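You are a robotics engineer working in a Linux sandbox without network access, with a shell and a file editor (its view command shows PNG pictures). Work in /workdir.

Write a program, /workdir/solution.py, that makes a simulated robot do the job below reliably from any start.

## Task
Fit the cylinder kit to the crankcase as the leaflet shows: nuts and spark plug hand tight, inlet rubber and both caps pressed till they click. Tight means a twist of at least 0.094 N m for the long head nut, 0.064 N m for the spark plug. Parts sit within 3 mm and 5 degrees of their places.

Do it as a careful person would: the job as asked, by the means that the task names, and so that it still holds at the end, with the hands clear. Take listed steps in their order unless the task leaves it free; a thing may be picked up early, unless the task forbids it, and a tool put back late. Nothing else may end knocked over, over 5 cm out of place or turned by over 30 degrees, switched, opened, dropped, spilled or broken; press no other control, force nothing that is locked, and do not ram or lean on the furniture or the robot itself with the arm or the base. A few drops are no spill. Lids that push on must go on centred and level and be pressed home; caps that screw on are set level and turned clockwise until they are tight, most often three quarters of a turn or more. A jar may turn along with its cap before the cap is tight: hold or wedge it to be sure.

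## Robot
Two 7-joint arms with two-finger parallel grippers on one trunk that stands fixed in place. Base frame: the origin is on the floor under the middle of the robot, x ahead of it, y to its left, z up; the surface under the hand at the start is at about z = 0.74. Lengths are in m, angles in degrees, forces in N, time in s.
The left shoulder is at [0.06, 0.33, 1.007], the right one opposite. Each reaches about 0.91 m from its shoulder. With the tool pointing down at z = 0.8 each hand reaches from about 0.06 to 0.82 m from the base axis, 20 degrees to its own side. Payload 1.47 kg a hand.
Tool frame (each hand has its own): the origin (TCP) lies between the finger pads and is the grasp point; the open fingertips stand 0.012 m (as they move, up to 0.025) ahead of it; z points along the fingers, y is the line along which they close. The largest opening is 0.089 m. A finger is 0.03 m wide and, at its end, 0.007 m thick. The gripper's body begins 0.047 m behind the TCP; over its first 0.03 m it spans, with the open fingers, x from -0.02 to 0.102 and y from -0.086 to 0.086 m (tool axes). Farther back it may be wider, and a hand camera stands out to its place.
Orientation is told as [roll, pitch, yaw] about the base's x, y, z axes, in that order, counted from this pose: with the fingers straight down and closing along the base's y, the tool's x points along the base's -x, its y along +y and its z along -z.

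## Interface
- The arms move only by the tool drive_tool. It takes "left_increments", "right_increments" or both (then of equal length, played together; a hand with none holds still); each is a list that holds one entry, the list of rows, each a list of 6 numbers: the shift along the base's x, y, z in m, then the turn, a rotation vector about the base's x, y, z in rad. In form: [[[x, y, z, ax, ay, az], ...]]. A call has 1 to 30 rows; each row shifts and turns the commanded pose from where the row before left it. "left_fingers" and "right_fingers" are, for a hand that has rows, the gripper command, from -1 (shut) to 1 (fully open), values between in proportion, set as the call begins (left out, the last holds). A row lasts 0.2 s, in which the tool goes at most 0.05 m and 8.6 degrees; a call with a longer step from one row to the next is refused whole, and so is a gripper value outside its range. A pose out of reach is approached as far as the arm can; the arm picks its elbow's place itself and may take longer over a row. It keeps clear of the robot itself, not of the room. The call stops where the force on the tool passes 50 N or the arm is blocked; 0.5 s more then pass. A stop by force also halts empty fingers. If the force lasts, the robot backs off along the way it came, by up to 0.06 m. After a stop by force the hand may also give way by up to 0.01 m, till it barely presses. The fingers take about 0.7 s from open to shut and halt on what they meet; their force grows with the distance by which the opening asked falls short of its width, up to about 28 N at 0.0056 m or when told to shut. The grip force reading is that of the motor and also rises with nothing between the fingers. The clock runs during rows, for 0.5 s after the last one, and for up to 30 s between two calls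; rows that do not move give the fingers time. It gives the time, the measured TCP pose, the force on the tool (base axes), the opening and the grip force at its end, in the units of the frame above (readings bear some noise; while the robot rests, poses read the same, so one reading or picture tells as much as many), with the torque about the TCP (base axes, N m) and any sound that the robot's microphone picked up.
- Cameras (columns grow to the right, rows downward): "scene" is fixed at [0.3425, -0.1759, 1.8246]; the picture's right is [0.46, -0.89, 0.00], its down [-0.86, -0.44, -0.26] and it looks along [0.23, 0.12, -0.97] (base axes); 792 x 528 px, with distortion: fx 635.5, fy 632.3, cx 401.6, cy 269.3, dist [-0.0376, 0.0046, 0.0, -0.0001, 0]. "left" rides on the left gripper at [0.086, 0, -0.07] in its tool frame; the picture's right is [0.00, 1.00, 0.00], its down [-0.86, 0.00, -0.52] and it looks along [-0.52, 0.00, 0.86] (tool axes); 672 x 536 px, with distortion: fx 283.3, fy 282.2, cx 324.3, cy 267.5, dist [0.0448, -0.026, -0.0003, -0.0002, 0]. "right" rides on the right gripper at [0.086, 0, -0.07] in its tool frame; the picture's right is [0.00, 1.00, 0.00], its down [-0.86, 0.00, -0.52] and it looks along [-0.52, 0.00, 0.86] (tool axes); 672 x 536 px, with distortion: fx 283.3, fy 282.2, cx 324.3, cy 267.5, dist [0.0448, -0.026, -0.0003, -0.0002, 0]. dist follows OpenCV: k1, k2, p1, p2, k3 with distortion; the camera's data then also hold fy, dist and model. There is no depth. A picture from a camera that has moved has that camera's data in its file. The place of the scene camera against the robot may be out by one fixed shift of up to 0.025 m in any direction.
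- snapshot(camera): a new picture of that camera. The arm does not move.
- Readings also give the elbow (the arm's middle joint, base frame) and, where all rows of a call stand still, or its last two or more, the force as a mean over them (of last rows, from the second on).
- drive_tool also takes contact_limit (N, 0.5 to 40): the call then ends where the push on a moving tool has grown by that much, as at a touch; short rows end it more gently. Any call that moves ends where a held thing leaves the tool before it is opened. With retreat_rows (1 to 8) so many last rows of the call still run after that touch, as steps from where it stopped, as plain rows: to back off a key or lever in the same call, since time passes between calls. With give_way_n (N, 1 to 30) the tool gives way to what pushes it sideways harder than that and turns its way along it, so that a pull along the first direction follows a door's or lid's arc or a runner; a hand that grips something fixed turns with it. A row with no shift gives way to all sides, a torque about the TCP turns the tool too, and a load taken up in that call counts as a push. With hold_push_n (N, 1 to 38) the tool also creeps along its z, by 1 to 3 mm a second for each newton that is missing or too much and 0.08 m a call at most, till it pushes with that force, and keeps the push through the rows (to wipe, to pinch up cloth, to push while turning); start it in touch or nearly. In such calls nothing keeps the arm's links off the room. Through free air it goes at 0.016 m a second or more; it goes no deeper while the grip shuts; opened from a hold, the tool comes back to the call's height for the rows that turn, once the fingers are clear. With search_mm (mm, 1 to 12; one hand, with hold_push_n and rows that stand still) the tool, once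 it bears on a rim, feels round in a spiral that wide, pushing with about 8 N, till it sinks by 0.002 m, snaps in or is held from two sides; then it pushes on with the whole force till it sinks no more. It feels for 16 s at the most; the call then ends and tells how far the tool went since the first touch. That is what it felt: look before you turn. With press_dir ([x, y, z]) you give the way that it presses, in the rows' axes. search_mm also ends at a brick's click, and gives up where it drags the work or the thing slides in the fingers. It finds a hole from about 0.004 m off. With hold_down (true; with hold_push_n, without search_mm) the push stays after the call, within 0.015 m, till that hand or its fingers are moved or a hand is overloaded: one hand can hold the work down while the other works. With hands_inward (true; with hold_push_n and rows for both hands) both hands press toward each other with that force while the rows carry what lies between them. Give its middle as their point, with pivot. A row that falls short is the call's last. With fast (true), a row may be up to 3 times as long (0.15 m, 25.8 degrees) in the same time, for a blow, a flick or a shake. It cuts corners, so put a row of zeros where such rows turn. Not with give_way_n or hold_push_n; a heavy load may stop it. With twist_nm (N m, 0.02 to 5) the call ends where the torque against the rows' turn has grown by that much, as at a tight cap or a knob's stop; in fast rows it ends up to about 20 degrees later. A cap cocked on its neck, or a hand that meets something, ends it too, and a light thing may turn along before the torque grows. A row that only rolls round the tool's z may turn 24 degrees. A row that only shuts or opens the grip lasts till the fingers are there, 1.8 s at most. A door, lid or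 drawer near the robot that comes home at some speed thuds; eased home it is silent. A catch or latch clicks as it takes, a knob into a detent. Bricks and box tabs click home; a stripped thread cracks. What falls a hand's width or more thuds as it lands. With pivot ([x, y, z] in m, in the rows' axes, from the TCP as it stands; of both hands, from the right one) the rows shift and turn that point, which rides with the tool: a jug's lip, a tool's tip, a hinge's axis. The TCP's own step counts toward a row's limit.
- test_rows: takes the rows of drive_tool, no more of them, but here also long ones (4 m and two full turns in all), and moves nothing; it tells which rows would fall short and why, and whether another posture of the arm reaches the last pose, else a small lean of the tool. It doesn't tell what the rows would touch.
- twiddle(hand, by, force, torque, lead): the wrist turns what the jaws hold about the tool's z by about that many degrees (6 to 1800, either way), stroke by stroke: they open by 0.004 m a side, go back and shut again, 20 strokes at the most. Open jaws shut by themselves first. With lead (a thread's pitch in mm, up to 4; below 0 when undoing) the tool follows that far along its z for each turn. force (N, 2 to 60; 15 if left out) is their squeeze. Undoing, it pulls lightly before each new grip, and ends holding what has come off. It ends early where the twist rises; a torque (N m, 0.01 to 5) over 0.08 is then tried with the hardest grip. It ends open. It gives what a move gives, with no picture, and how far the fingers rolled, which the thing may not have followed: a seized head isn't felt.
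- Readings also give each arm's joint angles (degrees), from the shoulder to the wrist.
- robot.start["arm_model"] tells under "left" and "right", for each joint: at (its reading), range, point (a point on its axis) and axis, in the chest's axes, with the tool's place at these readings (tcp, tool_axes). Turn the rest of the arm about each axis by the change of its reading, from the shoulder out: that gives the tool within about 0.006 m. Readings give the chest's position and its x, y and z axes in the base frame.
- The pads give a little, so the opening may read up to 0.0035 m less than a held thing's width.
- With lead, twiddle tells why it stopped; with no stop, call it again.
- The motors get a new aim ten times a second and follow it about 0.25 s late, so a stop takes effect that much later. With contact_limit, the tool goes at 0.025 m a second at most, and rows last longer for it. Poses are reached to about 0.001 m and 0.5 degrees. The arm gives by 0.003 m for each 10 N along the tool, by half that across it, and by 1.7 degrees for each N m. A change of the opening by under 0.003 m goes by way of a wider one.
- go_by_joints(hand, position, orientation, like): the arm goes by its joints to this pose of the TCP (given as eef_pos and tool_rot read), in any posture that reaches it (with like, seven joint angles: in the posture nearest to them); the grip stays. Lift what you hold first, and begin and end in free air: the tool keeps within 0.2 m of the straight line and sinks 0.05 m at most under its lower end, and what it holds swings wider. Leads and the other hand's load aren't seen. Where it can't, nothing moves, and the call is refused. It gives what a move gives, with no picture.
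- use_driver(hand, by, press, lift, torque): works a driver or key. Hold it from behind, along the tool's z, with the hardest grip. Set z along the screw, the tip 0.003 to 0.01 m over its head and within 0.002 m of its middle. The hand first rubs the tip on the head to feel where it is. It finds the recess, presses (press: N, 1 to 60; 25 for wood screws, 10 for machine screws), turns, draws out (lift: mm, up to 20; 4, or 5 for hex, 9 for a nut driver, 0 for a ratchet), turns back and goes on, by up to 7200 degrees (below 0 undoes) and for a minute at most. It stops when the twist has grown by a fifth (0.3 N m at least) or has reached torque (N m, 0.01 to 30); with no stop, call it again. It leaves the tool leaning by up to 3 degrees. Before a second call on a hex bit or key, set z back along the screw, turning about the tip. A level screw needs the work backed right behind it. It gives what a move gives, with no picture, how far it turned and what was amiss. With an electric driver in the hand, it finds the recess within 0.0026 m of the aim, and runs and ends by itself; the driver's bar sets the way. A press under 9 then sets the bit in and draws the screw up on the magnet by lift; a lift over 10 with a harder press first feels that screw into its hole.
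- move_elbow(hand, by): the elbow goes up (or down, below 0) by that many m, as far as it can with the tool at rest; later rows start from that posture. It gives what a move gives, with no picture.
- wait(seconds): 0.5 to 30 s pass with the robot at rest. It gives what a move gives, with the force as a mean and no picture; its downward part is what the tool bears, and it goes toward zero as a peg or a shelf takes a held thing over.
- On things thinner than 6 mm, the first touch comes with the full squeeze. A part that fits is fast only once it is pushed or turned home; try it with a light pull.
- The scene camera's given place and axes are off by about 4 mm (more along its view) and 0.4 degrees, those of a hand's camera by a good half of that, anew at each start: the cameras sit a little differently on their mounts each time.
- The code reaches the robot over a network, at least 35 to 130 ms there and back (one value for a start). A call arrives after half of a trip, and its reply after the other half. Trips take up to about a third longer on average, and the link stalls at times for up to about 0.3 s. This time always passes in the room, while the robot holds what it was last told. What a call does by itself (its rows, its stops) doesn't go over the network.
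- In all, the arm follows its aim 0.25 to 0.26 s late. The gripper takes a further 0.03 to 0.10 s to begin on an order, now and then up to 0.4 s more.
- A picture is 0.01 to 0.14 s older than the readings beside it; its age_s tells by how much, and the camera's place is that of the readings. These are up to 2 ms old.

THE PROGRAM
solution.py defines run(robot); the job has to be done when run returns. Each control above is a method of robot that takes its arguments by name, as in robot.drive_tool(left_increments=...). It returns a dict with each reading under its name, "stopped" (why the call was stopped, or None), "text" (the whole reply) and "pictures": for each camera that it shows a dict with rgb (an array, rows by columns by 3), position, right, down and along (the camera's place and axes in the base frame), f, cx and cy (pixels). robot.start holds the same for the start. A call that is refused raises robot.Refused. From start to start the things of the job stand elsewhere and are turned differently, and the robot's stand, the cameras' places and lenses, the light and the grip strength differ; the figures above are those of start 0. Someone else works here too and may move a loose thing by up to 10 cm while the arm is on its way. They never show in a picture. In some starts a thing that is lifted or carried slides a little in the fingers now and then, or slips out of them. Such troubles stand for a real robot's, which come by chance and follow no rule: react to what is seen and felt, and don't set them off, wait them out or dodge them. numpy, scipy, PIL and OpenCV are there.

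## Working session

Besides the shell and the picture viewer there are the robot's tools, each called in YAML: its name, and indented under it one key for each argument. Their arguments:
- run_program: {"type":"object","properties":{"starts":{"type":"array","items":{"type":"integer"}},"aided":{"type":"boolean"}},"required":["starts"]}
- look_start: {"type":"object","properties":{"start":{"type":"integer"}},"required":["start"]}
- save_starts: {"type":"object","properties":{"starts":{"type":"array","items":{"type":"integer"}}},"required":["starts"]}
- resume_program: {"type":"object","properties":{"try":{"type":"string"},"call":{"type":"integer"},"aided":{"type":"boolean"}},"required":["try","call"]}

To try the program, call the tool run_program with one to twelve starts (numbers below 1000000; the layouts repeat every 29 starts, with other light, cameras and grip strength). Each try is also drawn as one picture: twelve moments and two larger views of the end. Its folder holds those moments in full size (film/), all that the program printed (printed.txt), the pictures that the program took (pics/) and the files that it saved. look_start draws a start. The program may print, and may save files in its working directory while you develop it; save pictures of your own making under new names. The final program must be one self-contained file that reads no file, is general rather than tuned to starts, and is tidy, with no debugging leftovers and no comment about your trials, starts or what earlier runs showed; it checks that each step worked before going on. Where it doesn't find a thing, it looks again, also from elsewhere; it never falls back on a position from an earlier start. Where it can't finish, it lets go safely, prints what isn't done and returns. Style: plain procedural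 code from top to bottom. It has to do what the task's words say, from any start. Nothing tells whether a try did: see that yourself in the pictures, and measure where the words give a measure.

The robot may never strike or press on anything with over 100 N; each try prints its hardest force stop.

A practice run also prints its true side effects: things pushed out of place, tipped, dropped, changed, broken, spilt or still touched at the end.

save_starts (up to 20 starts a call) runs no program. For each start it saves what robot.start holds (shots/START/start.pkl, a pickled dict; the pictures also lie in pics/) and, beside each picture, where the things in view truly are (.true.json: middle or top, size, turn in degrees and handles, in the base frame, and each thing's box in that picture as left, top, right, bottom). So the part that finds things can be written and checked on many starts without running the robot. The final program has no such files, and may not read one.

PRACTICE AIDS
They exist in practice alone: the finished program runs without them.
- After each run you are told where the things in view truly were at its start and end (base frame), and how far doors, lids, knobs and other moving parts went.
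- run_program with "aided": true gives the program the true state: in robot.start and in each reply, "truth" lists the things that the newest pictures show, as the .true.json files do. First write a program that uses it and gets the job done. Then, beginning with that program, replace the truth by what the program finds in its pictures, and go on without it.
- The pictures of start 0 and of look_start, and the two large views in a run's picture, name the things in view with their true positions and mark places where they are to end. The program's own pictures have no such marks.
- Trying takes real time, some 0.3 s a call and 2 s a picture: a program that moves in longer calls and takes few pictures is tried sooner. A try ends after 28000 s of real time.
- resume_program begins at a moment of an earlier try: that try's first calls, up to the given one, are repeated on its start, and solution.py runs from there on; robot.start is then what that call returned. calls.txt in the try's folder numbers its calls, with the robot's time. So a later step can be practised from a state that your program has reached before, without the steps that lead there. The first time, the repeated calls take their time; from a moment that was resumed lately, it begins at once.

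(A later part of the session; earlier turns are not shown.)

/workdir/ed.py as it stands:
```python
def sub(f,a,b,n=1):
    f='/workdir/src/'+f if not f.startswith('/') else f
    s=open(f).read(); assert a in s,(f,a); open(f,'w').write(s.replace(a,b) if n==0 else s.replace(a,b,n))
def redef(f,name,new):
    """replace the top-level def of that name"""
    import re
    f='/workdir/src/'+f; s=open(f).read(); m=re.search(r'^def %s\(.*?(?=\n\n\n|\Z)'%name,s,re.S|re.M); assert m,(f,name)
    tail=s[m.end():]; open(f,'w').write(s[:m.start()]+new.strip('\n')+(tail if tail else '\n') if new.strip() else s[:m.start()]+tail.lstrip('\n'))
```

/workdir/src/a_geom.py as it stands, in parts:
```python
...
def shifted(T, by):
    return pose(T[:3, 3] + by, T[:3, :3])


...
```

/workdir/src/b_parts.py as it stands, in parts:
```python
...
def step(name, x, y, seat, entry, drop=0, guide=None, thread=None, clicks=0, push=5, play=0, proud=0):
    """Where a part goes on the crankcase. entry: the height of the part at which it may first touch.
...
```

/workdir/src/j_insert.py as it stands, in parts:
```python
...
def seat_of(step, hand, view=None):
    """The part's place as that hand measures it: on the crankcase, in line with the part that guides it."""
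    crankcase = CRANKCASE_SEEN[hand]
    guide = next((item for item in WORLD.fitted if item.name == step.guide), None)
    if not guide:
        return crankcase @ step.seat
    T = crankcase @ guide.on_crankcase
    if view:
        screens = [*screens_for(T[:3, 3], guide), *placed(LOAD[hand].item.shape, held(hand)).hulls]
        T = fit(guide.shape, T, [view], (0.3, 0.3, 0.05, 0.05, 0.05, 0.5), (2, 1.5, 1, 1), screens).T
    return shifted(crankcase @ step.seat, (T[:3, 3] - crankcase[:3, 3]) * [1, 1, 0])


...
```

```bash
cd /workdir; cat lg.py; for s in 164 139 111 109; do echo "=== $s"; grep -E "==|PRINT|FAILED|search|NOT" runs/035_start$s/log.txt | cut -c1-150 | head -70; done
```

```text
# compact view of run logs: python3 lg.py RUN [start...] ; shows only steps with something unusual unless -a
import sys,glob,re,os
args=[a for a in sys.argv[1:] if a[0]!='-']; run=args[0]
for d in sorted(glob.glob(f'runs/{run}_start*'),key=lambda d:int(d.split('start')[1])):
    s=d.split('start')[1]
    if args[1:] and s not in args[1:]: continue
    L=open(d+'/log.txt').read().split('\n'); blocks=[[]]
    for l in L:
        if ' == ' in l: blocks.append([])
        if l: blocks[-1].append(l)
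    print(f'##### {s} (layout {int(s)%29}) steps {len(blocks)-1}', '' if len(blocks)<2 else blocks[-1][-1][:5])
    for b in blocks:
        t='\n'.join(b)
        if b is blocks[0]:
            if 'missing []' not in t or len(b)>1 or '-a' in sys.argv: print(t[:700])
        elif '-a' in sys.argv or re.search(r'PRINT|PRESS|pop|thud|crack|NOT FAST|FAILED|travel|search|LOST|! \w+ \[\]',t) or ('NOT SEATED' in b[-1]) or t.count(' plan ')>2 or ('-s' in sys.argv and 'STAGE' in t):
            print('\n'.join(l[:170] for l in (b if len(b)<=40 else b[:30]+['...']+b[-6:])))
=== 164
  97 == 0 dowel call 64
 170   sight #25 n1 0.40 [ 0.3 -0.2  7.1] tilt 1.3 NOT SEATED
 179 == 1 dowel call 102
 311 == 2 base gasket call 173
 360 == 3 barrel call 204
 406 == 4 head gasket call 232
 452 == 5 head call 264
 504 == 6 washer call 296
 559   sight #65 n1 0.18 [0.  0.  8.9] tilt 1.7 NOT SEATED
 573 == 7 washer call 337
 613   sight #72 n1 0.14 [0.  0.  0.6] tilt 0.0 NOT SEATED
 618 == 8 washer call 371
 661 == 9 washer call 403
 700   sight #86 n1 0.11 [ 0.  -0.   0.8] tilt 0.2 NOT SEATED
 704 == 10 nut call 433
 890 == 11 nut call 469
1074 == 12 nut call 508
1252 == 13 nut call 546
1443 == 14 spark plug call 590
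1641 == 15 plug cap call 655
1693 == 16 reed block call 687
1860 == 17 inlet rubber call 771
1966   NOT FAST
1966   sight #156 n1 0.18 [ 0.5 -0.   3.4] tilt 0.3 NOT SEATED
1980   sight #158 n3 0.08 [ 0.4 -0.2  4.1] tilt 1.7 NOT SEATED
1986   sight #160 n5 0.07 [ 0.4 -0.1  3.3] tilt 0.3 NOT SEATED
1986   sight #161 n1 0.03 [-0.   0.2  7. ] tilt 1.1 NOT SEATED
1997   sight #163 n3 0.02 [ 0.1 -0.1 -1.1] tilt 2.4 NOT SEATED
2004   sight #165 n5 0.03 [-0.5  0.1  7.3] tilt 1.4 NOT SEATED
2018   search near views 166 169 missing []
2102 PRINT inlet rubber: the fingers missed the inlet rubber; trying again
2174 PRINT inlet rubber: the fingers missed the inlet rubber; trying again
2274   NOT FAST
2274   sight #188 n1 0.04 [-0.  -0.1  5.7] tilt 0.1 NOT SEATED
2278   sight #190 n3 0.07 [-0.1  0.1  7. ] tilt 2.4 NOT SEATED
2283   sight #192 n5 0.07 [-0.2  0.5  6.2] tilt 1.5 NOT SEATED
2283   sight #193 n1 0.03 [-0.1  0.2  6.4] tilt 1.0 NOT SEATED
2294   sight #195 n3 0.03 [-0.1  0.6  7.4] tilt 0.6 NOT SEATED
2302   sight #197 n5 0.04 [-0.3  0.7  6.6] tilt 1.5 NOT SEATED
2315   search near views 198 201 missing []
2749   NOT FAST
2762   sight #230 n3 0.09 [ 0.4  0.1 -0.3] tilt 0.8 NOT SEATED
2768   sight #232 n5 0.09 [ 0.4  0.3 -0.3] tilt 0.5 NOT SEATED
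2768   sight #233 n1 0.06 [ 0.1  0.2 -1.6] tilt 0.9 NOT SEATED
2779   sight #235 n3 0.04 [0.1 0.3 7.1] tilt 1.8 NOT SEATED
2786   sight #237 n5 0.05 [0.1 0.5 6.9] tilt 1.9 NOT SEATED
2800   search near views 238 241 missing []
3039   NOT FAST
3039   sight #258 n1 0.25 [ 0.1 -0.1  5.7] tilt 1.7 NOT SEATED
3054   sight #260 n3 0.11 [ 0.1 -0.   5.8] tilt 1.5 NOT SEATED
3060   sight #262 n5 0.10 [-0.2  0.3  5.8] tilt 1.2 NOT SEATED
3060   sight #263 n1 0.03 [-0.   0.3  6.7] tilt 0.6 NOT SEATED
3072   sight #265 n3 0.02 [ 0.1 -0.1 -0.9] tilt 1.3 NOT SEATED
3079   sight #267 n5 0.05 [-0.3  0.4  7.2] tilt 0.9 NOT SEATED
3093   search near views 268 271 missing []
3136 FAILED STEP inlet rubber
3136 == 18 inlet cap call 1350
3188   NOT FAST
3188   sight #280 n1 0.17 [0.1 0.1 8.6] tilt 2.9 NOT SEATED
3193   sight #282 n3 0.10 [ 0.4 -0.2  8.6] tilt 1.7 NOT SEATED
3200   sight #284 n5 0.06 [ 0.3 -0.   6.5] tilt 2.2 NOT SEATED
3200   sight #285 n1 0.02 [ 0.1 -0.   9.3] tilt 0.4 NOT SEATED
3211   sight #287 n3 0.04 [ 0.2 -0.2 -0.4] tilt 0.8 NOT SEATED
3218   sight #289 n5 0.03 [ 0.1 -0.2  1. ] tilt 1.7 NOT SEATED
3233   search near views 290 293 missing ['inlet cap']
3286   search inlet cap views 294 305 missing []
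3338   NOT FAST
3338   sight #310 n1 0.21 [ 0.5 -0.1  8.5] tilt 0.9 NOT SEATED
3342   sight #312 n3 0.15 [ 0.3 -0.4  8.6] tilt 0.7 NOT SEATED
3348   sight #314 n5 0.11 [ 0.2 -0.3  6.7] tilt 1.5 NOT SEATED
=== 139
 180 == 0 dowel call 93
 225 == 1 dowel call 123
 272   sight #34 n1 0.00 [-0.1  0.   3.5] tilt 0.6 NOT SEATED
 282 == 2 base gasket call 162
 375 == 3 barrel call 219
 418 == 4 head gasket call 243
 457 == 5 head call 270
 499 == 6 washer call 299
 536   sight #65 n1 0.08 [-0.   0.   0.1] tilt 0.4 NOT SEATED
 549 == 7 washer call 336
 592 == 8 washer call 367
 626   sight #79 n1 0.13 [-0.2  0.1  1.3] tilt 0.6 NOT SEATED
 635 == 9 washer call 400
 669   sight #86 n1 0.19 [-0.1  0.   5.7] tilt 0.3 NOT SEATED
 681 == 10 nut call 434
 926 == 11 nut call 500
1123 == 12 nut call 533
1306 == 13 nut call 571
1541 == 14 spark plug call 639
1746 == 15 plug cap call 704
1797 == 16 reed block call 736
1838 == 17 inlet rubber call 763
1880   NOT FAST
1880   sight #148 n1 0.06 [0.1 0.  5.8] tilt 1.7 NOT SEATED
1892   sight #150 n3 0.06 [ 0.2 -0.1  2. ] tilt 1.2 NOT SEATED
1897   sight #152 n5 0.06 [-0.4 -0.3  2.3] tilt 2.7 NOT SEATED
1897   sight #153 n1 0.02 [-0.1 -0.   0.1] tilt 1.8 NOT SEATED
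1905   sight #155 n3 0.05 [-0.4 -0.3  6.4] tilt 0.7 NOT SEATED
1911   sight #157 n5 0.06 [-0.5 -0.2  7.1] tilt 0.9 NOT SEATED
1927   search near views 158 161 missing []
2002 PRINT inlet rubber: the fingers missed the inlet rubber; trying again
2141   NOT FAST
2150   sight #181 n3 0.10 [-0.2  0.  -0.2] tilt 2.0 NOT SEATED
2156   sight #183 n5 0.09 [-0.2 -0.1  5.7] tilt 1.4 NOT SEATED
2156   sight #184 n1 0.05 [ 0.1 -0.1 -0.3] tilt 1.2 NOT SEATED
2164   sight #186 n3 0.05 [-0.3 -0.4  4. ] tilt 0.8 NOT SEATED
2170   sight #188 n5 0.07 [-0.2 -0.5  4.4] tilt 1.2 NOT SEATED
2186   search near views 189 192 missing []
2500   NOT FAST
2505   sight #213 n3 0.08 [ 0.2 -0.2  0. ] tilt 1.4 NOT SEATED
2511   sight #215 n5 0.06 [0.7 0.5 6. ] tilt 1.4 NOT SEATED
2511   sight #216 n1 0.03 [-0.2  0.5 -0.4] tilt 2.3 NOT SEATED
2519   sight #218 n3 0.02 [-0.2  0.3  0.8] tilt 1.9 NOT SEATED
2527   sight #220 n5 0.03 [0.1 0.5 2.3] tilt 1.3 NOT SEATED
2542   search near views 221 224 missing []
2644 PRINT inlet rubber: DEV out of real time; trying again
2644 FAILED STEP inlet rubber
2644 == 18 inlet cap call 1144
2644 PRINT inlet cap: DEV out of real time; trying again
2644 FAILED STEP inlet cap
2692 PRINT Not done: the inlet rubber or a cap was not heard to click.
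=== 111
 102 == 0 dowel call 69
 183   sight #25 n1 0.00 [-0. -0.  3.] tilt 0.2 NOT SEATED
 195 == 1 dowel call 109
 244   sight #32 n1 0.00 [ 0.  -0.   5.8] tilt 0.3 NOT SEATED
 252 == 2 base gasket call 149
 297 == 3 barrel call 181
 347 == 4 head gasket call 211
 391 == 5 head call 243
 412 PRINT head: the head is no longer where it was; trying again
 471 == 6 washer call 299
 511   sight #66 n1 0.15 [-0.1 -0.   8.3] tilt 1.0 NOT SEATED
 517 == 7 washer call 335
 553   sight #73 n1 0.13 [-0.3 -0.1  1.9] tilt 0.4 NOT SEATED
 560   sight #75 n3 0.36 [0.1 0.1 6.3] tilt 2.2 NOT SEATED
 564   sight #77 n5 0.42 [0.8 0.2 8.6] tilt 4.5 NOT SEATED
 564 == 8 washer call 372
 602   sight #82 n1 0.16 [0.1 0.  8.5] tilt 0.4 NOT SEATED
 610 == 9 washer call 408
 644   sight #89 n1 0.11 [-0.2 -0.1  2.5] tilt 0.3 NOT SEATED
 657 == 10 nut call 440
 840 == 11 nut call 472
1021 == 12 nut call 505
1209 == 13 nut call 541
1439 == 14 spark plug call 603
1605 == 15 plug cap call 637
1651 == 16 reed block call 664
1740 == 17 inlet rubber call 719
1788   NOT FAST
1788   sight #145 n1 0.05 [-0.1  0.1  5.9] tilt 1.8 NOT SEATED
1796   sight #147 n3 0.05 [-0.3  0.3  5.6] tilt 1.6 NOT SEATED
1801   sight #149 n5 0.05 [-0.3  0.4  5.6] tilt 1.5 NOT SEATED
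1801   sight #150 n1 0.08 [-0.1 -0.1 -0.5] tilt 1.0 NOT SEATED
1808   sight #152 n3 0.06 [-0.2 -0.1 -1.8] tilt 1.5 NOT SEATED
1814   sight #154 n5 0.06 [ 0.  -0.7  0.1] tilt 1.0 NOT SEATED
1829   search near views 155 158 missing []
1876   NOT FAST
1882   sight #165 n3 0.12 [-0.3  0.2 -0.6] tilt 2.4 NOT SEATED
1886   sight #167 n5 0.09 [-0.1 -0.3 -0.3] tilt 2.2 NOT SEATED
1886   sight #168 n1 0.08 [ 0.2 -0.3 -1.3] tilt 3.1 NOT SEATED
1894   sight #170 n3 0.06 [ 0.3 -0.3 -0.8] tilt 3.1 NOT SEATED
1900   sight #172 n5 0.05 [ 0.2 -0.6  2.2] tilt 2.8 NOT SEATED
1913   search near views 173 176 missing []
1954   NOT FAST
1954   sight #181 n1 0.02 [-0.   0.   5.9] tilt 0.2 NOT SEATED
1960   sight #183 n3 0.04 [ 0.2 -0.6  1.4] tilt 3.6 NOT SEATED
1965   sight #185 n5 0.05 [ 0.3 -0.7  1.5] tilt 4.0 NOT SEATED
1965   sight #186 n1 0.10 [ 0.1 -0.3  3.4] tilt 2.7 NOT SEATED
1972   sight #188 n3 0.06 [-0.2 -0.4 -0.1] tilt 1.4 NOT SEATED
1978   sight #190 n5 0.06 [-0.2 -0.9  3. ] tilt 3.6 NOT SEATED
1992   search near views 191 194 missing []
2033   NOT FAST
2033   sight #199 n1 0.04 [0.2 0.1 0.2] tilt 3.1 NOT SEATED
2040   sight #201 n3 0.04 [ 0.3 -0.1  0.6] tilt 1.8 NOT SEATED
2044   sight #203 n5 0.05 [ 0.8 -0.7  5.1] tilt 2.6 NOT SEATED
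2044   sight #204 n1 0.10 [ 0.3 -0.1  3. ] tilt 3.3 NOT SEATED
2051   sight #206 n3 0.06 [ 0.4 -0.7  4. ] tilt 3.3 NOT SEATED
2057   sight #208 n5 0.06 [ 0.1 -0.4 -0.5] tilt 1.3 NOT SEATED
2070   search near views 209 212 missing []
2110   NOT FAST
2116   sight #219 n3 0.11 [ 0.  -0.  -0.5] tilt 1.9 NOT SEATED
2120   sight #221 n5 0.09 [-0.1 -0.2 -0.4] tilt 2.2 NOT SEATED
2120   sight #222 n1 0.11 [ 0.  -0.4  0.5] tilt 3.9 NOT SEATED
2128   sight #224 n3 0.06 [-0.3 -0.2 -1.5] tilt 0.6 NOT SEATED
2134   sight #226 n5 0.06 [-0.1 -0.4  1.5] tilt 3.4 NOT SEATED
2147   search near views 227 230 missing []
2187   NOT FAST
2187   sight #235 n1 0.24 [ 0.  -0.4  2.4] tilt 4.1 NOT SEATED
2195   sight #237 n3 0.11 [ 0.1  0.1 -0.1] tilt 0.8 NOT SEATED
2200   sight #239 n5 0.08 [ 0.1 -0.4  0. ] tilt 1.2 NOT SEATED
2200   sight #240 n1 0.06 [ 0.1 -0.6  1.2] tilt 3.1 NOT SEATED
=== 109
 102 == 0 dowel call 69
 175   sight #25 n1 0.00 [-0.   0.   6.1] tilt 0.1 NOT SEATED
 185 == 1 dowel call 106
 236 == 2 base gasket call 141
 279 == 3 barrel call 171
 325 == 4 head gasket call 198
 369 == 5 head call 230
 408 == 6 washer call 258
 441   sight #59 n1 0.00 [0. 0. 0.] tilt 0.1 NOT SEATED
 449 == 7 washer call 290
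 489   sight #66 n1 0.13 [-0.  -0.   3.3] tilt 0.2 NOT SEATED
 497 == 8 washer call 323
 538   sight #73 n1 0.09 [0.2 0.  2.2] tilt 0.2 NOT SEATED
 542 == 9 washer call 354
 574   sight #80 n1 0.11 [ 0.  -0.  -0.4] tilt 0.1 NOT SEATED
 581 == 10 nut call 384
 773 == 11 nut call 420
 964 == 12 nut call 456
1142 == 13 nut call 492
1318 == 14 spark plug call 530
1461 == 15 plug cap call 557
1523 == 16 reed block call 586
1569 == 17 inlet rubber call 616
1610   NOT FAST
1617   sight #134 n3 0.08 [-0.4 -0.7  5.9] tilt 1.4 NOT SEATED
1626   sight #136 n5 0.07 [-0.2 -0.2 -0. ] tilt 1.1 NOT SEATED
1626   sight #137 n1 0.05 [0.3 0.1 2.8] tilt 0.9 NOT SEATED
1632   sight #139 n3 0.04 [ 0.2  0.4 -0.9] tilt 1.1 NOT SEATED
1640   sight #141 n5 0.04 [ 0.3  0.3 -1.6] tilt 2.0 NOT SEATED
1656   search near views 142 145 missing []
1715   NOT FAST
1715   sight #150 n1 0.25 [0.2 0.5 6.4] tilt 1.2 NOT SEATED
1722   sight #152 n3 0.11 [ 0.3 -0.4  6.5] tilt 0.2 NOT SEATED
1731   sight #154 n5 0.07 [ 0.4 -0.3  6.6] tilt 0.4 NOT SEATED
1731   sight #155 n1 0.05 [0.2 0.2 2.9] tilt 1.6 NOT SEATED
1738   sight #157 n3 0.04 [-0.2  0.5 -0.6] tilt 1.6 NOT SEATED
1745   sight #159 n5 0.03 [-0.   0.7 -0.3] tilt 2.0 NOT SEATED
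1761   search near views 160 163 missing []
1816   NOT FAST
1816   sight #168 n1 0.16 [ 0.1  0.2 -0.5] tilt 3.8 NOT SEATED
1825   sight #170 n3 0.08 [ 0.1 -0.9  6.2] tilt 2.6 NOT SEATED
1833   sight #172 n5 0.06 [ 0.2 -0.8  6.2] tilt 2.3 NOT SEATED
1833   sight #173 n1 0.05 [0.1 0.1 3.3] tilt 2.0 NOT SEATED
1840   sight #175 n3 0.04 [-0.2  0.3  1.3] tilt 1.5 NOT SEATED
1847   sight #177 n5 0.04 [-0.2  0.7 -1.5] tilt 2.1 NOT SEATED
1863   search near views 178 181 missing []
1917   NOT FAST
1917   sight #186 n1 0.32 [-0.  -0.5  2.5] tilt 1.8 NOT SEATED
1926   sight #188 n3 0.10 [ 0.1 -1.1  2.9] tilt 0.7 NOT SEATED
1934   sight #190 n5 0.07 [ 0.3 -0.9  2.9] tilt 0.4 NOT SEATED
1934   sight #191 n1 0.06 [0.2 0.2 3. ] tilt 1.1 NOT SEATED
1940   sight #193 n3 0.04 [-0.1  0.5 -0.6] tilt 0.0 NOT SEATED
1948   sight #195 n5 0.04 [-0.2  0.9 -1.4] tilt 3.4 NOT SEATED
1964   search near views 196 199 missing []
2026   NOT FAST
2026   sight #204 n1 0.14 [-0.4  0.3 -1.7] tilt 1.3 NOT SEATED
2034   sight #206 n3 0.05 [-0.  -0.8  5.8] tilt 1.0 NOT SEATED
2041   sight #208 n5 0.04 [ 0.3 -0.2  6.2] tilt 1.6 NOT SEATED
2041   sight #209 n1 0.04 [0.2 0.  5.8] tilt 1.0 NOT SEATED
2047   sight #211 n3 0.04 [-0.2  0.7 -1. ] tilt 2.8 NOT SEATED
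2054   sight #213 n5 0.04 [-0.3  1.1 -1.6] tilt 3.6 NOT SEATED
2070   search near views 214 217 missing []
2123   NOT FAST
2131   sight #224 n3 0.08 [ 0.3 -1.2  6.5] tilt 2.6 NOT SEATED
2139   sight #226 n5 0.06 [ 0.4 -1.   6.5] tilt 2.2 NOT SEATED
2139   sight #227 n1 0.05 [0.1 0.4 3.8] tilt 1.8 NOT SEATED
2145   sight #229 n3 0.04 [0.2 0.1 7.5] tilt 2.6 NOT SEATED
2153   sight #231 n5 0.03 [0.  0.8 1.9] tilt 2.2 NOT SEATED
2169   search near views 232 235 missing []
2219   NOT FAST
```

```bash
cd /workdir; for s in 164 139 111 109; do echo "=== $s"; awk '/== 16 /{f=1} f{print; n++} n>42{exit}' runs/035_start$s/log.txt | cut -c1-170; done; echo; echo "=== 034/115";  awk '/== 17 /{f=1} f{print; n++} n>60{exit}' runs/034_start115/log.txt | cut -c1-170; diff src_bak5/j_insert.py src/j_insert.py
```

```text
=== 164
1693 == 16 reed block call 687
1716   look  block l #136 was 0.50 now 0.51 [773.5 205.2 761.5] y-36 t66.8 moved [ 0.3 -0.3  0.2] 
1716   plan l hold (90, 8) cost 13.8 tilt 8>8 STAGE [515.6 -28.  761.1] y-36 t66.8
1744   take #137 still 0.58 w 37.8 shift [-0.1  0.1  0.2] off [0.3 0.1 0.1]
1758    lower 8 STOP [-132.2  -67.  -189. ] F [ 0.6 -0.4 -0.2]
1782   look  block r #140 was 1.00 now 0.65 [515.5 -28.5 761.1] y-36 t66.8 moved [-0.1  0.2 -0.7] 
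1782   plan r hold (90, -8) cost 7.8 tilt 8>59 STAGE [ 596.  -194.   773.2] y105 t0.0
1800   take #141 still 0.77 w 37.9 shift [-0.  0. -0.] off [-0.1  1.2 -0. ]
1816    lower 8 STOP [ -51.2 -231.5 -177.4] F [ 0.7 -0.2  1.5]
1830   look  block r #144 was 1.00 now 0.80 [ 596.5 -193.3  773.5] y105 t0.0 moved [-0.  -0.1  0.1] 
1830   plan r hold 2 cost 1.0 tilt 15>15 rise 3
1843   take #145 still 0.68 w 38.0 shift [-0.2 -0.   0. ] off [-1.2  0.3  0. ]
1852    lower 6  [ 0.2 -1.  20.2] F [ 1.  -0.2  0.3]
1857    lower 17  [-0.2 -1.2  3.6] F [0.7 0.  0.3]
1860   sight #147 n1 0.52 [-0.5 -0.1  0.1] tilt 0.6 ok
1860 == 17 inlet rubber call 771
1882   look rubber l #149 was 0.56 now 0.58 [741.9 375.8 751.5] y13 t28.9 moved [-0.3 -0.2 -0. ] 
1882   plan l hold 15 cost 4.0 tilt 6>35 STAGE [464.  -94.  746.8] y60 t0.0
1902   take #150 still 0.45 w 28.9 shift [ 0.  -0.   0.1] off [ 0.9  0.2 -0.1]
1918    lower 8 STOP [-215.3  -56.6  -68.9] F [ 0.2  0.8 -0.1]
1934   look rubber r #153 was 1.00 now 0.56 [463.7 -94.  746.8] y60 t0.0 moved [-0.4  0.1  0.3] 
1934   plan r hold 12 cost 1.0 tilt 15>15 rise 0
1947   take #154 still 0.60 w 28.9 shift [ 0.1 -0.1  0. ] off [-0.   0.   0.2]
1959    lower 7  [0.7 0.5 2.8] F [-0.5  0.6  0.4]
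1961    lower 5  [ 0.1  1.1 -3. ] F [ 0.6  0.5 -0.4]
1963    bear 6 dz -25.4 [  0.3   1.1 -28.4] F [ 0.2 -0.8  0.1] clicks 1
1966   NOT FAST
1966   sight #156 n1 0.18 [ 0.5 -0.   3.4] tilt 0.3 NOT SEATED
1980   sight #158 n3 0.08 [ 0.4 -0.2  4.1] tilt 1.7 NOT SEATED
1986   sight #160 n5 0.07 [ 0.4 -0.1  3.3] tilt 0.3 NOT SEATED
1986   sight #161 n1 0.03 [-0.   0.2  7. ] tilt 1.1 NOT SEATED
1997   sight #163 n3 0.02 [ 0.1 -0.1 -1.1] tilt 2.4 NOT SEATED
2004   sight #165 n5 0.03 [-0.5  0.1  7.3] tilt 1.4 NOT SEATED
2018   search near views 166 169 missing []
2063   look rubber r #173 was 0.30 now 0.35 [690.6 -54.  775.3] y150 t102.5 moved [-3.1  6.4  3. ] 
2063   plan r hold (90, 0) cost 31.1 tilt 0>0 STAGE [515.5 -16.9 766.3] y150 t102.5
2098    not holding: w 38.0 grip 25.8
2102   take #174 still 0.20 w 38.4
2102 PRINT inlet rubber: the fingers missed the inlet rubber; trying again
2138   look rubber r #178 was 0.35 now 0.35 [689.9 -54.1 774.9] y145 t104.3 moved [-0.5  0.6 -0.5] 
2138   plan r hold (90, -8) cost 32.0 tilt 8>8 STAGE [515.2 -17.5 765.9] y145 t104.3
2171    not holding: w 38.5 grip 27.7
2174   take #179 still 0.19 w 38.3
=== 139
1797 == 16 reed block call 736
1806   look  block l #140 was 1.00 now 0.64 [471.9 173.3 764.5] y45 t0.0 moved [-0.1 -0.5 -0.5] 
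1806   plan l hold 2 cost 1.4 tilt 15>15 rise 3
1818   take #141 still 0.81 w 37.9 shift [-0.  -0.1  0. ] off [0.2 0.1 0. ]
1831    lower 6  [-0.2  0.3 21.1] F [ 0.4 -0.5  0. ]
1835    lower 18  [-0.1  0.5  3. ] F [-0.4 -0.2  0.1]
1838   sight #143 n1 0.81 [0.  0.3 0.4] tilt 0.5 ok
1838 == 17 inlet rubber call 763
1846   look rubber l #145 was 0.63 now 0.63 [790.2 461.7 746.8] y73 t0.0 moved [ 0.8  0.7 -0.2] 
1846   plan l hold 42 cost 1.6 tilt 15>15 rise 0
1859   take #146 still 0.59 w 28.7 shift [-0.  -0.4  0. ] off [ 0.1  0.7 -0. ]
1872    lower 7  [-0.4  0.1  1.4] F [ 0.5  0.7 -0.6]
1874    lower 4  [-0.4  0.2 -2.6] F [ 0.  -0.7 -0.4]
1876    bear 6 dz -24.5 [ -0.1   0.2 -27.1] F [-0.3 -0.2 -0.4] clicks 1
1880   NOT FAST
1880   sight #148 n1 0.06 [0.1 0.  5.8] tilt 1.7 NOT SEATED
1892   sight #150 n3 0.06 [ 0.2 -0.1  2. ] tilt 1.2 NOT SEATED
1897   sight #152 n5 0.06 [-0.4 -0.3  2.3] tilt 2.7 NOT SEATED
1897   sight #153 n1 0.02 [-0.1 -0.   0.1] tilt 1.8 NOT SEATED
1905   sight #155 n3 0.05 [-0.4 -0.3  6.4] tilt 0.7 NOT SEATED
1911   sight #157 n5 0.06 [-0.5 -0.2  7.1] tilt 0.9 NOT SEATED
1927   search near views 158 161 missing []
1968   look rubber r #165 was 0.28 now 0.31 [651.7  94.6 772.5] y-100 t98.6 moved [1.9 6.  0.2] 
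1968   plan r hold 14 cost 3.3 tilt 64>35 rise 0
1999    not holding: w 37.9 grip 24.5
2002   take #166 still 0.30 w 38.8
2002 PRINT inlet rubber: the fingers missed the inlet rubber; trying again
2036   look rubber r #170 was 0.31 now 0.40 [750.4  57.6 746.8] y-42 t0.0 moved [ 98.8 -23.6 -12.1] 
2061   look rubber l #172 was 0.40 now 0.56 [750.5  57.6 746.8] y138 t0.0 moved [ 0.  -0.1 -0. ] 
2061   plan l hold 24 cost 3.7 tilt 15>15 STAGE [564.  -54.  755.2] y-150 t0.0
2077   take #173 still 0.55 w 28.8 shift [0.2 0.1 0. ] off [ 0.1  0.2 -0.3]
2095    lower 8 STOP [-83.7 -89.  -68.6] F [-1.1  0.5  0.2]
2107   look rubber l #176 was 1.00 now 0.62 [564.1 -54.  756.5] y30 t0.0 moved [-0.5  0.3  0.6] 
2107   plan l hold 12 cost 0.7 tilt 15>15 rise 0
2122   take #177 still 0.61 w 28.9 shift [-0.1  0.6 -0.7] off [-0.6  0.7 -0.1]
2134    lower 5  [-0.3 -0.1  2.1] F [-0.9 -0.4 -0.1]
2135    lower 5  [ 0.1 -0.2 -1.9] F [ 0.   0.2 -0.4]
2138    bear 6 dz -24.6 [  0.1  -0.3 -26.5] F [ 0.1  0.4 -1. ] clicks 1
2141   NOT FAST
2141   sight #179 n1 0.23 [-0.2  0.1 -0.3] tilt 2.2 ok
2150   sight #181 n3 0.10 [-0.2  0.  -0.2] tilt 2.0 NOT SEATED
2156   sight #183 n5 0.09 [-0.2 -0.1  5.7] tilt 1.4 NOT SEATED
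2156   sight #184 n1 0.05 [ 0.1 -0.1 -0.3] tilt 1.2 NOT SEATED
=== 111
1651 == 16 reed block call 664
1667   look  block l #133 was 0.64 now 0.68 [591.8 361.6 765. ] y82 t54.7 moved [-0.6  0.1  0.5] 
1667   plan l hold (90, -18) cost 6.2 tilt 18>37 STAGE [424.  -78.  764.5] y90 t0.0
1683   take #134 still 0.64 w 46.0 shift [-0.1 -0.2 -0.3] off [-0.2 -0.7  0.2]
1698    lower 8 STOP [-109.3 -141.2 -187.3] F [-0.3 -0.3  0. ]
1707   look  block l #137 was 1.00 now 0.61 [424.6 -79.1 764.6] y90 t0.0 moved [ 0.2 -0.1  0.3] 
1707   plan l hold 2 cost 0.8 tilt 15>15 rise 3
1720   take #138 still 0.65 w 38.2 shift [ 0.2 -0.   0.4] off [-0.6 -0.1 -0.2]
1733    lower 6  [-0.4  0.8 20.7] F [ 0.1 -0.2 -0.5]
1737    lower 17  [-0.4  0.7  3.1] F [ 0.8 -1.  -1.2]
1740   sight #140 n1 0.62 [-0.4  0.6  1.4] tilt 1.1 ok
1740 == 17 inlet rubber call 719
1750   look rubber l #142 was 0.64 now 0.61 [672.5 397.5 748.3] y-1 t8.8 moved [0.1 0.3 0.1] 
1750   plan l hold 42 cost 1.3 tilt 8>15 rise 0
1763   take #143 still 0.60 w 28.9 shift [-0.  -0.2 -0.2] off [ 0.2  0.7 -0. ]
1781    lower 7  [-0.7  0.4  1.9] F [0.6 0.3 0. ]
1783    lower 4  [ 0.   0.8 -2.2] F [-0.9 -0.2 -0.9]
1785    bear 6 dz -23.6 [  0.    0.3 -25.8] F [-1.7 -0.1 -0.5] clicks 1
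1788   NOT FAST
1788   sight #145 n1 0.05 [-0.1  0.1  5.9] tilt 1.8 NOT SEATED
1796   sight #147 n3 0.05 [-0.3  0.3  5.6] tilt 1.6 NOT SEATED
1801   sight #149 n5 0.05 [-0.3  0.4  5.6] tilt 1.5 NOT SEATED
1801   sight #150 n1 0.08 [-0.1 -0.1 -0.5] tilt 1.0 NOT SEATED
1808   sight #152 n3 0.06 [-0.2 -0.1 -1.8] tilt 1.5 NOT SEATED
1814   sight #154 n5 0.06 [ 0.  -0.7  0.1] tilt 1.0 NOT SEATED
1829   search near views 155 158 missing []
1849   look rubber r #160 was 0.59 now 0.60 [547.8 -99.9 746.8] y95 t0.0 moved [ 0.4 -0.6 -0.2] 
1849   plan r hold 12 cost 0.7 tilt 15>15 rise 0
1861   take #161 still 0.53 w 28.9 shift [-0.   0.2  0. ] off [-0.   0.1 -0. ]
1868    lower 5  [0.4 0.5 2.5] F [ 0.6 -0.6  0.6]
1870    lower 5  [ 0.5  0.3 -3.2] F [ 0.   0.9 -1.1]
1872    bear 6 dz -21.4 [  0.4   0.3 -24.6] F [-0.5 -0.3 -0.1] clicks 1
1876   NOT FAST
1876   sight #163 n1 0.27 [-0.1  0.1 -0.8] tilt 3.3 ok
1882   sight #165 n3 0.12 [-0.3  0.2 -0.6] tilt 2.4 NOT SEATED
1886   sight #167 n5 0.09 [-0.1 -0.3 -0.3] tilt 2.2 NOT SEATED
1886   sight #168 n1 0.08 [ 0.2 -0.3 -1.3] tilt 3.1 NOT SEATED
1894   sight #170 n3 0.06 [ 0.3 -0.3 -0.8] tilt 3.1 NOT SEATED
1900   sight #172 n5 0.05 [ 0.2 -0.6  2.2] tilt 2.8 NOT SEATED
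1913   search near views 173 176 missing []
1926   look rubber r #178 was 0.60 now 0.58 [ 549.5 -100.9  746.8] y96 t0.0 moved [ 0.3 -0.4 -0.5] 
1926   plan r hold 18 cost 1.3 tilt 15>15 rise 0
1939   take #179 still 0.58 w 28.8 shift [0.  0.1 0. ] off [-0.3 -0.5  0.2]
=== 109
1523 == 16 reed block call 586
1535   look  block l #124 was 0.66 now 0.59 [606.6 468.2 764.5] y71 t0.0 moved [-0.3 -0.6 -0. ] 
1535   plan l hold 2 cost 0.8 tilt 15>15 rise 3
1547   take #125 still 0.67 w 38.0 shift [ 0.2 -0.1  0.1] off [ 0.5  0.  -0.1]
1562    lower 6  [ 0.6 -0.1 20.2] F [ 0.   0.5 -1. ]
1566    lower 17  [0.5 0.2 3.1] F [ 0.5  0.1 -0.1]
1569   sight #127 n1 0.76 [ 0.7 -0.   0.3] tilt 0.5 ok
1569 == 17 inlet rubber call 616
1579   look rubber l #129 was 0.60 now 0.56 [573.7 375.2 756.4] y-162 t0.0 moved [-0.  -0.2  0.5] 
1579   plan l hold 12 cost 0.7 tilt 15>15 rise 0
1592   take #130 still 0.56 w 28.9 shift [-0.1  0.1 -0.3] off [-0.2  0.6  0.2]
1603    lower 6  [0.  0.3 2.2] F [0.1 0.2 0.2]
1605    lower 5  [-0.6  0.2 -2. ] F [ 0.6  0.  -0.5]
1607    bear 6 dz -20.0 [ -0.3   0.2 -22. ] F [0.1 0.9 0.2] clicks 1
1610   NOT FAST
1610   sight #132 n1 0.18 [-0.4 -0.  -0.1] tilt 2.0 ok
1617   sight #134 n3 0.08 [-0.4 -0.7  5.9] tilt 1.4 NOT SEATED
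1626   sight #136 n5 0.07 [-0.2 -0.2 -0. ] tilt 1.1 NOT SEATED
1626   sight #137 n1 0.05 [0.3 0.1 2.8] tilt 0.9 NOT SEATED
1632   sight #139 n3 0.04 [ 0.2  0.4 -0.9] tilt 1.1 NOT SEATED
1640   sight #141 n5 0.04 [ 0.3  0.3 -1.6] tilt 2.0 NOT SEATED
1656   search near views 142 145 missing []
1675   look rubber l #147 was 0.57 now 0.56 [456.2 248.  754.9] y-70 t37.2 moved [ 0.5 -0.1  0.3] 
1675   plan l hold 14 cost 0.9 tilt 2>35 rise 0
1699   take #148 still 0.57 w 29.2 shift [-0.1  0.1 -0. ] off [-0.5  1.  -0.1]
1708    lower 6  [ 0.  -0.1  2.1] F [-0.9  0.4  0.1]
1709    lower 5  [ 0.2 -0.  -2.9] F [-0.5  0.8 -1.1]
1712    bear 6 dz -20.2 [ -0.3  -0.5 -23.1] F [-0.1  0.3  0.2] clicks 1
1715   NOT FAST
1715   sight #150 n1 0.25 [0.2 0.5 6.4] tilt 1.2 NOT SEATED
1722   sight #152 n3 0.11 [ 0.3 -0.4  6.5] tilt 0.2 NOT SEATED
1731   sight #154 n5 0.07 [ 0.4 -0.3  6.6] tilt 0.4 NOT SEATED
1731   sight #155 n1 0.05 [0.2 0.2 2.9] tilt 1.6 NOT SEATED
1738   sight #157 n3 0.04 [-0.2  0.5 -0.6] tilt 1.6 NOT SEATED
1745   sight #159 n5 0.03 [-0.   0.7 -0.3] tilt 2.0 NOT SEATED
1761   search near views 160 163 missing []
1779   look rubber l #165 was 0.56 now 0.57 [456.4 246.7 753.3] y-73 t33.8 moved [ 0.1 -0.2 -0.3] 
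1779   plan l hold 14 cost 1.6 tilt 1>35 rise 0
1801   take #166 still 0.58 w 28.8 shift [0.  0.2 0.2] off [ 0.3  0.7 -0.1]
1809    lower 6  [ 0.2 -0.3  2.2] F [-0.8  0.7 -0.8]
1811    lower 5  [ 0.2 -0.1 -2.3] F [0.  0.4 0.6]
1813    bear 6 dz -20.3 [  0.6  -0.3 -22.6] F [-0.1 -0.8 -0.4] clicks 1
1816   NOT FAST

=== 034/115
1916 == 17 inlet rubber call 736
1926   look rubber l #140 was 0.62 now 0.64 [406.9 334.  756.1] y88 t0.0 moved [-0.1 -0.3  0.1] 
1926   plan l hold 12 cost 0.7 tilt 15>15 rise 0
1941   take #141 still 0.68 w 29.1 shift [ 0.1  0.1 -0.1] off [-0.4 -0.  -0. ]
1957    lower 7 STOP [-2.2  0.2  6.5] F [-0.1  0.2  0.1]
1959    bear 6 dz -0.3 [-1.3 -0.7  6.2] F [-1.   0.6  7.4] clicks 1
1968    feel [-1.7  1.4  5.2] F [ 1.2 -0.7  0.1] it sank and bears again, or is held from
1969    lower 3 STOP [-1.6  1.4  5.2] F [ 0.9 -0.9  0.5]
1971    bear 6 dz -0.3 [-1.   1.3  4.9] F [-0.1  0.5  4.5] clicks 1
1982    feel [ 0.3 -1.4  4.4] F [-0.2  0.6  1.9] it sank and bears again, or is held from
1984    bear 6 dz -0.1 [ 1.  -1.4  4.4] F [-0.2  0.9  4.9] clicks 1
1987    bear 9 dz -0.2 [ 1.2 -1.3  4.2] F [ 1.6 -0.2  7.6] clicks 1
1989    bear 12 dz -0.4 [ 1.7 -1.5  3.8] F [-0.2  0.3 11.1] clicks 1
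1991    bear 14 dz 0.0 [ 2.1 -1.5  3.8] F [ 0.6 -0.2 12.8] clicks 1
1994    bear 17 dz -2.0 [ 2.1 -1.7  1.8] F [ 0.4  0.3 15. ] clicks 1
1997   NOT FAST
1997   sight #143 n1 0.49 [-0.1 -0.8  4.9] tilt 6.5 NOT SEATED
2005   sight #145 n3 0.40 [-0.2 -0.7  6. ] tilt 3.3 NOT SEATED
2014   sight #147 n5 0.41 [-0.5 -1.1  6.4] tilt 3.3 NOT SEATED
2056   look rubber r #149 was 0.41 now 0.54 [369.4  24.2 830.4] y-178 t11.2 moved [-1.6  1.  -0.6] 
2056   plan r hold 12 cost 28.1 tilt 4>15 STAGE [600.   22.  746.8] y-75 t0.0
2085   take #150 still 0.62 w 28.8 shift [ 0.3 -0.8 -0.5] off [ 1.3 -1.   0.2]
2100    lower 8 STOP [228.1  -2.4 -77.2] F [-0.6 -0.1  0.2]
2112   look rubber r #153 was 1.00 now 0.53 [599.5  21.5 746.9] y-72 t0.0 moved [-0.3 -0.3 -0.6] 
2112   plan r hold 42 cost 1.3 tilt 15>15 rise 0
2128   take #154 still 0.51 w 28.7 shift [ 0.3 -0.1  0.4] off [ 0.3 -0.6  0.3]
2144    lower 7 STOP [0.8 1.2 5.2] F [-1.  -0.3 -0.9]
2146    bear 6 dz -3.6 [-0.3 -0.2  1.6] F [-0.9 -0.5  2.3] clicks 1
2148    ! drive_tool ['heard: snap'] 
2148    bear 6 dz -1.0 [-0.3  0.3  0.6] F [-0.1  0.4  5.5] clicks 2
2152   sight #156 n1 0.53 [ 0.2  0.2 -0. ] tilt 0.6 ok
2152 == 18 inlet cap call 844
2164   look et cap r #158 was 0.70 now 0.47 [ 508.6 -205.4  749.2] y-0 t0.0 moved [-0.1  1.5 -0.3] 
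2164   plan r hold 0 cost 0.6 tilt 0>0 rise 0
2167   take #159 still 0.09 w 42.8
2167 PRINT inlet cap: the inlet cap is no longer where it was; trying again
2182   look et cap l #161 was 0.47 now 0.71 [ 508.9 -205.8  749.2] y-0 t0.0 moved [ 0.3 -0.5 -0. ] 
2182   plan l hold 0 cost 1.2 tilt 0>0 rise 0
2196   take #162 still 0.70 w 34.4 shift [-0.1  0.   0.1] off [-1.4  0.5  0.1]
2212    lower 6 STOP [ 0.3 -0.8  8.3] F [0.  0.5 0.2]
2214    bear 6 dz -7.1 [ 0.3 -0.3  1.2] F [ 0.1 -0.2  4.4] clicks 2
2217    bear 6 dz 0.0 [ 0.4 -0.2  1.2] F [-0.4  0.8  5.3] clicks 2
2219    bear 9 dz -0.2 [ 0.7 -0.6  1. ] F [-0.1  1.3  9.6] clicks 2
2221    ! drive_tool ['heard: snap'] 
2221    bear 12 dz -1.5 [ 0.6  0.  -0.5] F [-0.6 -0.7 11.4] clicks 3
2225   sight #164 n1 0.75 [-0.1 -0.2  1. ] tilt 0.5 ok
24,25c24,25
< def sink(hand, step, seat, rise):
<     """Lowers the part till it is that far over its seat or bears there, feeling its way where it catches.
---
> def sink(hand, step, seat, rise, feel):
>     """Lowers the part till it is that far over its seat or bears there; with feel, it feels its way where it catches.
37,38c37,38
<         if height() < far_enough:
<             return True
---
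>         if height() < far_enough or not feel:
>             return height() < far_enough
45,52d44
< def centre_over(hand, seat, play):
<     """Bobs the hand until the part comes to rest right over its seat."""
<     for _ in range(8):
<         miss = (seat - held(hand))[:3, 3] * [1, 1, 0]
<         if np.linalg.norm(miss) > play:
<             drive(hand, [np.r_[0.4 * miss + 1.5 * MM * Z, 0, 0, 0], np.r_[-1.5 * MM * Z, 0, 0, 0]] + STILL)
< 
< 
80,85c72,84
<     travel(hand, shifted(seat_of(step, hand) @ spin, (step.entry + HOVER) * Z) @ inverse(load.T))
<     seat = seat_of(step, hand, check_load(hand)) @ spin
<     if angle((load.T @ load.hold.tool)[:3, 2], Z) > (4 if step.thread else 10):
<         raise Trouble(f'the {step.name} has swung between the fingers')
<     line_up(hand, shifted(seat, (step.entry + 2 * MM) * Z) @ inverse(load.T), (HOVER - 2 * MM) * Z, contact_limit=6)
<     if not sink(hand, step, seat, step.thread.start if step.thread else plan.leave.rise):
---
>     over = lambda seat, height: shifted(seat, (step.entry + height) * Z) @ inverse(load.T)
>     travel(hand, over(seat_of(step, hand) @ spin, HOVER))
>     for attempt in range(4 if step.clicks else 2):
>         seat = seat_of(step, hand, check_load(hand)) @ spin
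>         if angle((load.T @ load.hold.tool)[:3, 2], Z) > (4 if step.thread else 10):
>             raise Trouble(f'the {step.name} has swung between the fingers')
>         deeper = (seat @ load.hold.tool @ load.T - seat)[2, 3]
>         rise = plan.leave.rise and max(plan.leave.rise + deeper, 0)
>         line_up(hand, over(seat, 2 * MM), (HOVER - 2 * MM) * Z, contact_limit=6)
>         if sink(hand, step, seat, step.thread.start if step.thread else rise, not step.clicks or attempt > 1):
>             break
>         lift(hand, (over(seat, HOVER) - tool(hand))[2, 3])
>     else:
87,88c86,87
<     if step.play or plan.leave.rise > step.entry:
<         centre_over(hand, seat, step.play or 0.4 * MM)
---
>     if step.play or rise > step.entry - 0.5 * MM:
>         bob(hand, lambda: (seat - held(hand))[:3, 3] * [1, 1, 0], 1.5 * MM * Z, step.play or 0.4 * MM)
```

```bash
cd /workdir; export OMP_NUM_THREADS=1 OPENBLAS_NUM_THREADS=1; python3 - <<'E'
from ed import *
sub('j_insert.py',"""    return shifted(crankcase @ step.seat, (T[:3, 3] - crankcase[:3, 3]) * [1, 1, 0])""",
"""    return shifted(crankcase @ step.seat, (T - crankcase @ step.seat)[:3, 3] * [1, 1, 0])""")
E
for s in 164 139 111 109; do echo "=== $s"; awk '/== 17 /{exit} {print}' runs/035_start$s/log.txt | grep -E "survey|twiddle|bear|SLID|!|travel|feel|not holding|PRINT|bob [3-9]" | cut -c1-200; done; cat x12.py
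```

```text
=== 164
  97 survey crank 0.67 leafl 0.85 left  0.56 right 0.66 | cap 79 cap 74 rubb 56 bloc 50 barr 58 head 53 wash 82 wash 76 wash 66 wash 66 gask 74 gask 63 dowe 53 nut 52 nut 48 dowe 52 nut 48 nut 45 plug
 448    bob 3 [-0.3  0.3 -0. ] [-0.  -0.4 -0. ]
 814    twiddle 1070.0 7  z 127.8
 887    twiddle 1032.0 8 the twist at the wrist rose to the torque asked for z 124.7
 987    twiddle 1070.0 7  z 128.8
1061    twiddle 1006.0 8 the twist at the wrist rose to the torque asked for z 126.1
1175    twiddle 1240.0 8  z 127.5
1238    twiddle 852.0 7 the twist at the wrist rose to the torque asked for z 124.0
1354    twiddle 1070.0 7  z 127.1
1429    twiddle 1032.0 8 the twist at the wrist rose to the torque asked for z 124.2
1588    twiddle 1070.0 7  z 147.4
1630    twiddle 415.0 5 the twist at the wrist rose to the torque asked for z 144.8
1685    bear 6 dz -0.1 [-0.1 -0.2  0.9] F [ 1.6 -0.9  5.5] clicks 0
1687    bear 9 dz -0.2 [-0.  -0.2  0.7] F [-0.5 -0.1  7.9] clicks 0
1689    ! drive_tool ['heard: snap'] 
1689    bear 12 dz -0.9 [-0.  -0.5 -0.2] F [ 0.9  0.4 11.9] clicks 1
=== 139
 101 survey crank 0.70 leafl 0.87 left  0.56 right 0.67 | cap 82 cap 73 bloc 62 rubb 63 barr 62 head 60 wash 65 wash 61 wash 58 wash 59 gask 63 gask 61 nut 55 nut 52 nut 50 nut 46 dowe 47 dowe 51 plug
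 245    bob 3 [-0.4 -0.5 -0.6] [-0.3 -0.5 -0.4]
 484   load #59 SLID [0.  0.1 3.6 0.2] w 26.3
 824    twiddle 1060.0 7  z 127.4
 891    twiddle 1080.0 7  z 124.4
 915    twiddle 87.0 3 the twist at the wrist rose to the torque asked for z 124.2
1027    twiddle 1070.0 7  z 128.3
1104    twiddle 780.0 9  z 125.9
1120    twiddle 63.0 3 the twist at the wrist rose to the torque asked for z 125.9
1171    feel [0.1 0.  7.2] F [ 0.5 -0.2  0.1] it sank and bears again, or is held from
1230    twiddle 1060.0 7  z 129.8
1303    twiddle 980.0 8 the twist at the wrist rose to the torque asked for z 126.8
1407    feel [0.1 0.  8. ] F [-0.6  0.2  0.5] it sank and bears again, or is held from
1465    twiddle 1070.0 7  z 130.4
1538    twiddle 965.0 8 the twist at the wrist rose to the torque asked for z 127.7
1694    twiddle 1060.0 7  z 147.6
1743    twiddle 388.0 6 the twist at the wrist rose to the torque asked for z 146.1
1775   load #137 SLID [-0.5 -0.  -2.2 -0.8] w 20.2
1789    bear 6 dz 0.0 [ 0.5 -0.   1.3] F [ 0.5 -0.6  5.3] clicks 0
1791    bear 9 dz -0.2 [ 0.5 -0.   1.1] F [0.1 0.5 8.1] clicks 0
1794    ! drive_tool ['heard: snap'] 
1794    bear 12 dz -1.2 [ 0.2 -0.1 -0.1] F [-0.3  0.9 11.3] clicks 1
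=== 111
 102 survey crank 0.76 leafl 0.82 left  0.51 right 0.72 | cap 81 cap 80 rubb 64 bloc 64 barr 68 head 55 wash 80 wash 74 wash 67 wash 67 gask 71 gask 63 nut 49 dowe 56 nut 47 dowe 54 nut 45 nut 35 plug
 412 PRINT head: the head is no longer where it was; trying again
 584    bob 3 [ 0.6  0.4 -0.4] [0.3 0.2 0.1]
 758    twiddle 1240.0 8  z 126.9
 830    twiddle 929.0 8 the twist at the wrist rose to the torque asked for z 124.7
 935    twiddle 1240.0 8  z 126.9
1000    twiddle 816.0 7 it turns too hard, or the strokes slip, at about 0.12 N m z 124.3
1012    twiddle 18.0 2 the twist at the wrist rose to the torque asked for z 124.2
1119    twiddle 1060.0 7  z 128.8
1185    twiddle 1070.0 7  z 125.5
1206    twiddle 42.0 2 the twist at the wrist rose to the torque asked for z 125.3
1275    bob 3 [-0.2 -1.1  0.3] [ 0.   0.6 -0.5]
1349    twiddle 1060.0 7  z 128.0
1415    twiddle 1080.0 7  z 124.6
1436    twiddle 34.0 3 the twist at the wrist rose to the torque asked for z 124.7
1539    twiddle 1060.0 7  z 147.4
1602    twiddle 584.0 7 the twist at the wrist rose to the torque asked for z 145.8
1642    bear 6 dz -0.1 [ 0.3 -0.2  0.5] F [ 0.6 -0.3  7. ] clicks 0
1644    bear 9 dz -0.1 [ 0.6 -0.2  0.4] F [-1.2  0.1  9.5] clicks 0
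1647    ! drive_tool ['heard: snap'] 
1647    bear 12 dz -1.9 [ 0.2 -0.1 -1.5] F [-2.1 -0.2 11.3] clicks 1
=== 109
 102 survey crank 0.73 leafl 0.81 left  0.59 right 0.56 | cap 71 cap 37 bloc 66 rubb 60 barr 67 head 60 wash 86 wash 79 wash 76 wash 76 gask 67 gask 63 dowe 60 nut 49 nut 49 dowe 55 nut 45 nut 31 plug
 472   load #65 SLID [-0.3  0.  -1.4  3.5] w 14.0
 486    feel [-1.1  1.3  6.5] F [2.1 0.9 0.5] it sank and bears again, or is held from
 678    twiddle 1060.0 7  z 128.5
 745    twiddle 1080.0 7  z 124.8
 770    twiddle 54.0 2 the twist at the wrist rose to the torque asked for z 124.3
 863    twiddle 1060.0 7  z 128.3
 929    twiddle 826.0 7 it turns too hard, or the strokes slip, at about 0.08 N m z 124.6
 952    twiddle 75.0 3 the twist at the wrist rose to the torque asked for z 124.1
1055    twiddle 1070.0 7  z 128.5
1128    twiddle 1022.0 8 the twist at the wrist rose to the torque asked for z 126.1
1235    twiddle 1060.0 7  z 127.9
1308    twiddle 1006.0 8 the twist at the wrist rose to the torque asked for z 125.7
1407    twiddle 1070.0 7  z 148.3
1458    twiddle 545.0 6 the twist at the wrist rose to the torque asked for z 146.7
1514    bear 6 dz 0.0 [0.3 0.2 1. ] F [-1.3 -2.2  6.8] clicks 0
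1516    bear 9 dz -0.2 [0.3 0.1 0.9] F [-0.2 -0.1  8.8] clicks 0
1518    ! drive_tool ['heard: snap'] 
1518    bear 12 dz -0.8 [-0.1  0.2  0.1] F [ 0.5 -0.8 12.7] clicks 1

# ---- experiment: provoked hung gasket, lying barrel, provoked pop
import random,os
STEPS[:]=STEPS[:4]+STEPS[16:]
STEPS[5].clicks,STEPS[6].clicks=1,2
R=random.Random(os.getpid())
@_wrap('centre_over')
def _(o,hand,seat,play):
    if LOAD[hand].item.name=='base gasket':
        d=turn(Z,R.uniform(0,360))@X*1.3*MM; log('  OFFSET',d*1000); seat=shifted(seat,d)
    o(hand,seat,play)
@_wrap('let_go')
def _(o,h):
    if LOAD[h].item.name=='inlet cap' and ROBOT.clicks==2:
        out=unit((tool(h)[:3,3]-SHOULDER[h])*[1,1,0]); s=tool(h)
        for i in range(8):
            if ROBOT.clicks==2: drive(h,[np.r_[out*.9*MM,0,0,0]]+STILL)
        log('  provoked pop',ROBOT.clicks); glide(h,s,.002)
    o(h)
def run(robot):
    ROBOT.link,ROBOT.now=robot,robot.start
    take_stand(); survey()
    for step in STEPS: fit_part(step)
    log('END clicks',ROBOT.clicks,press_all())
```

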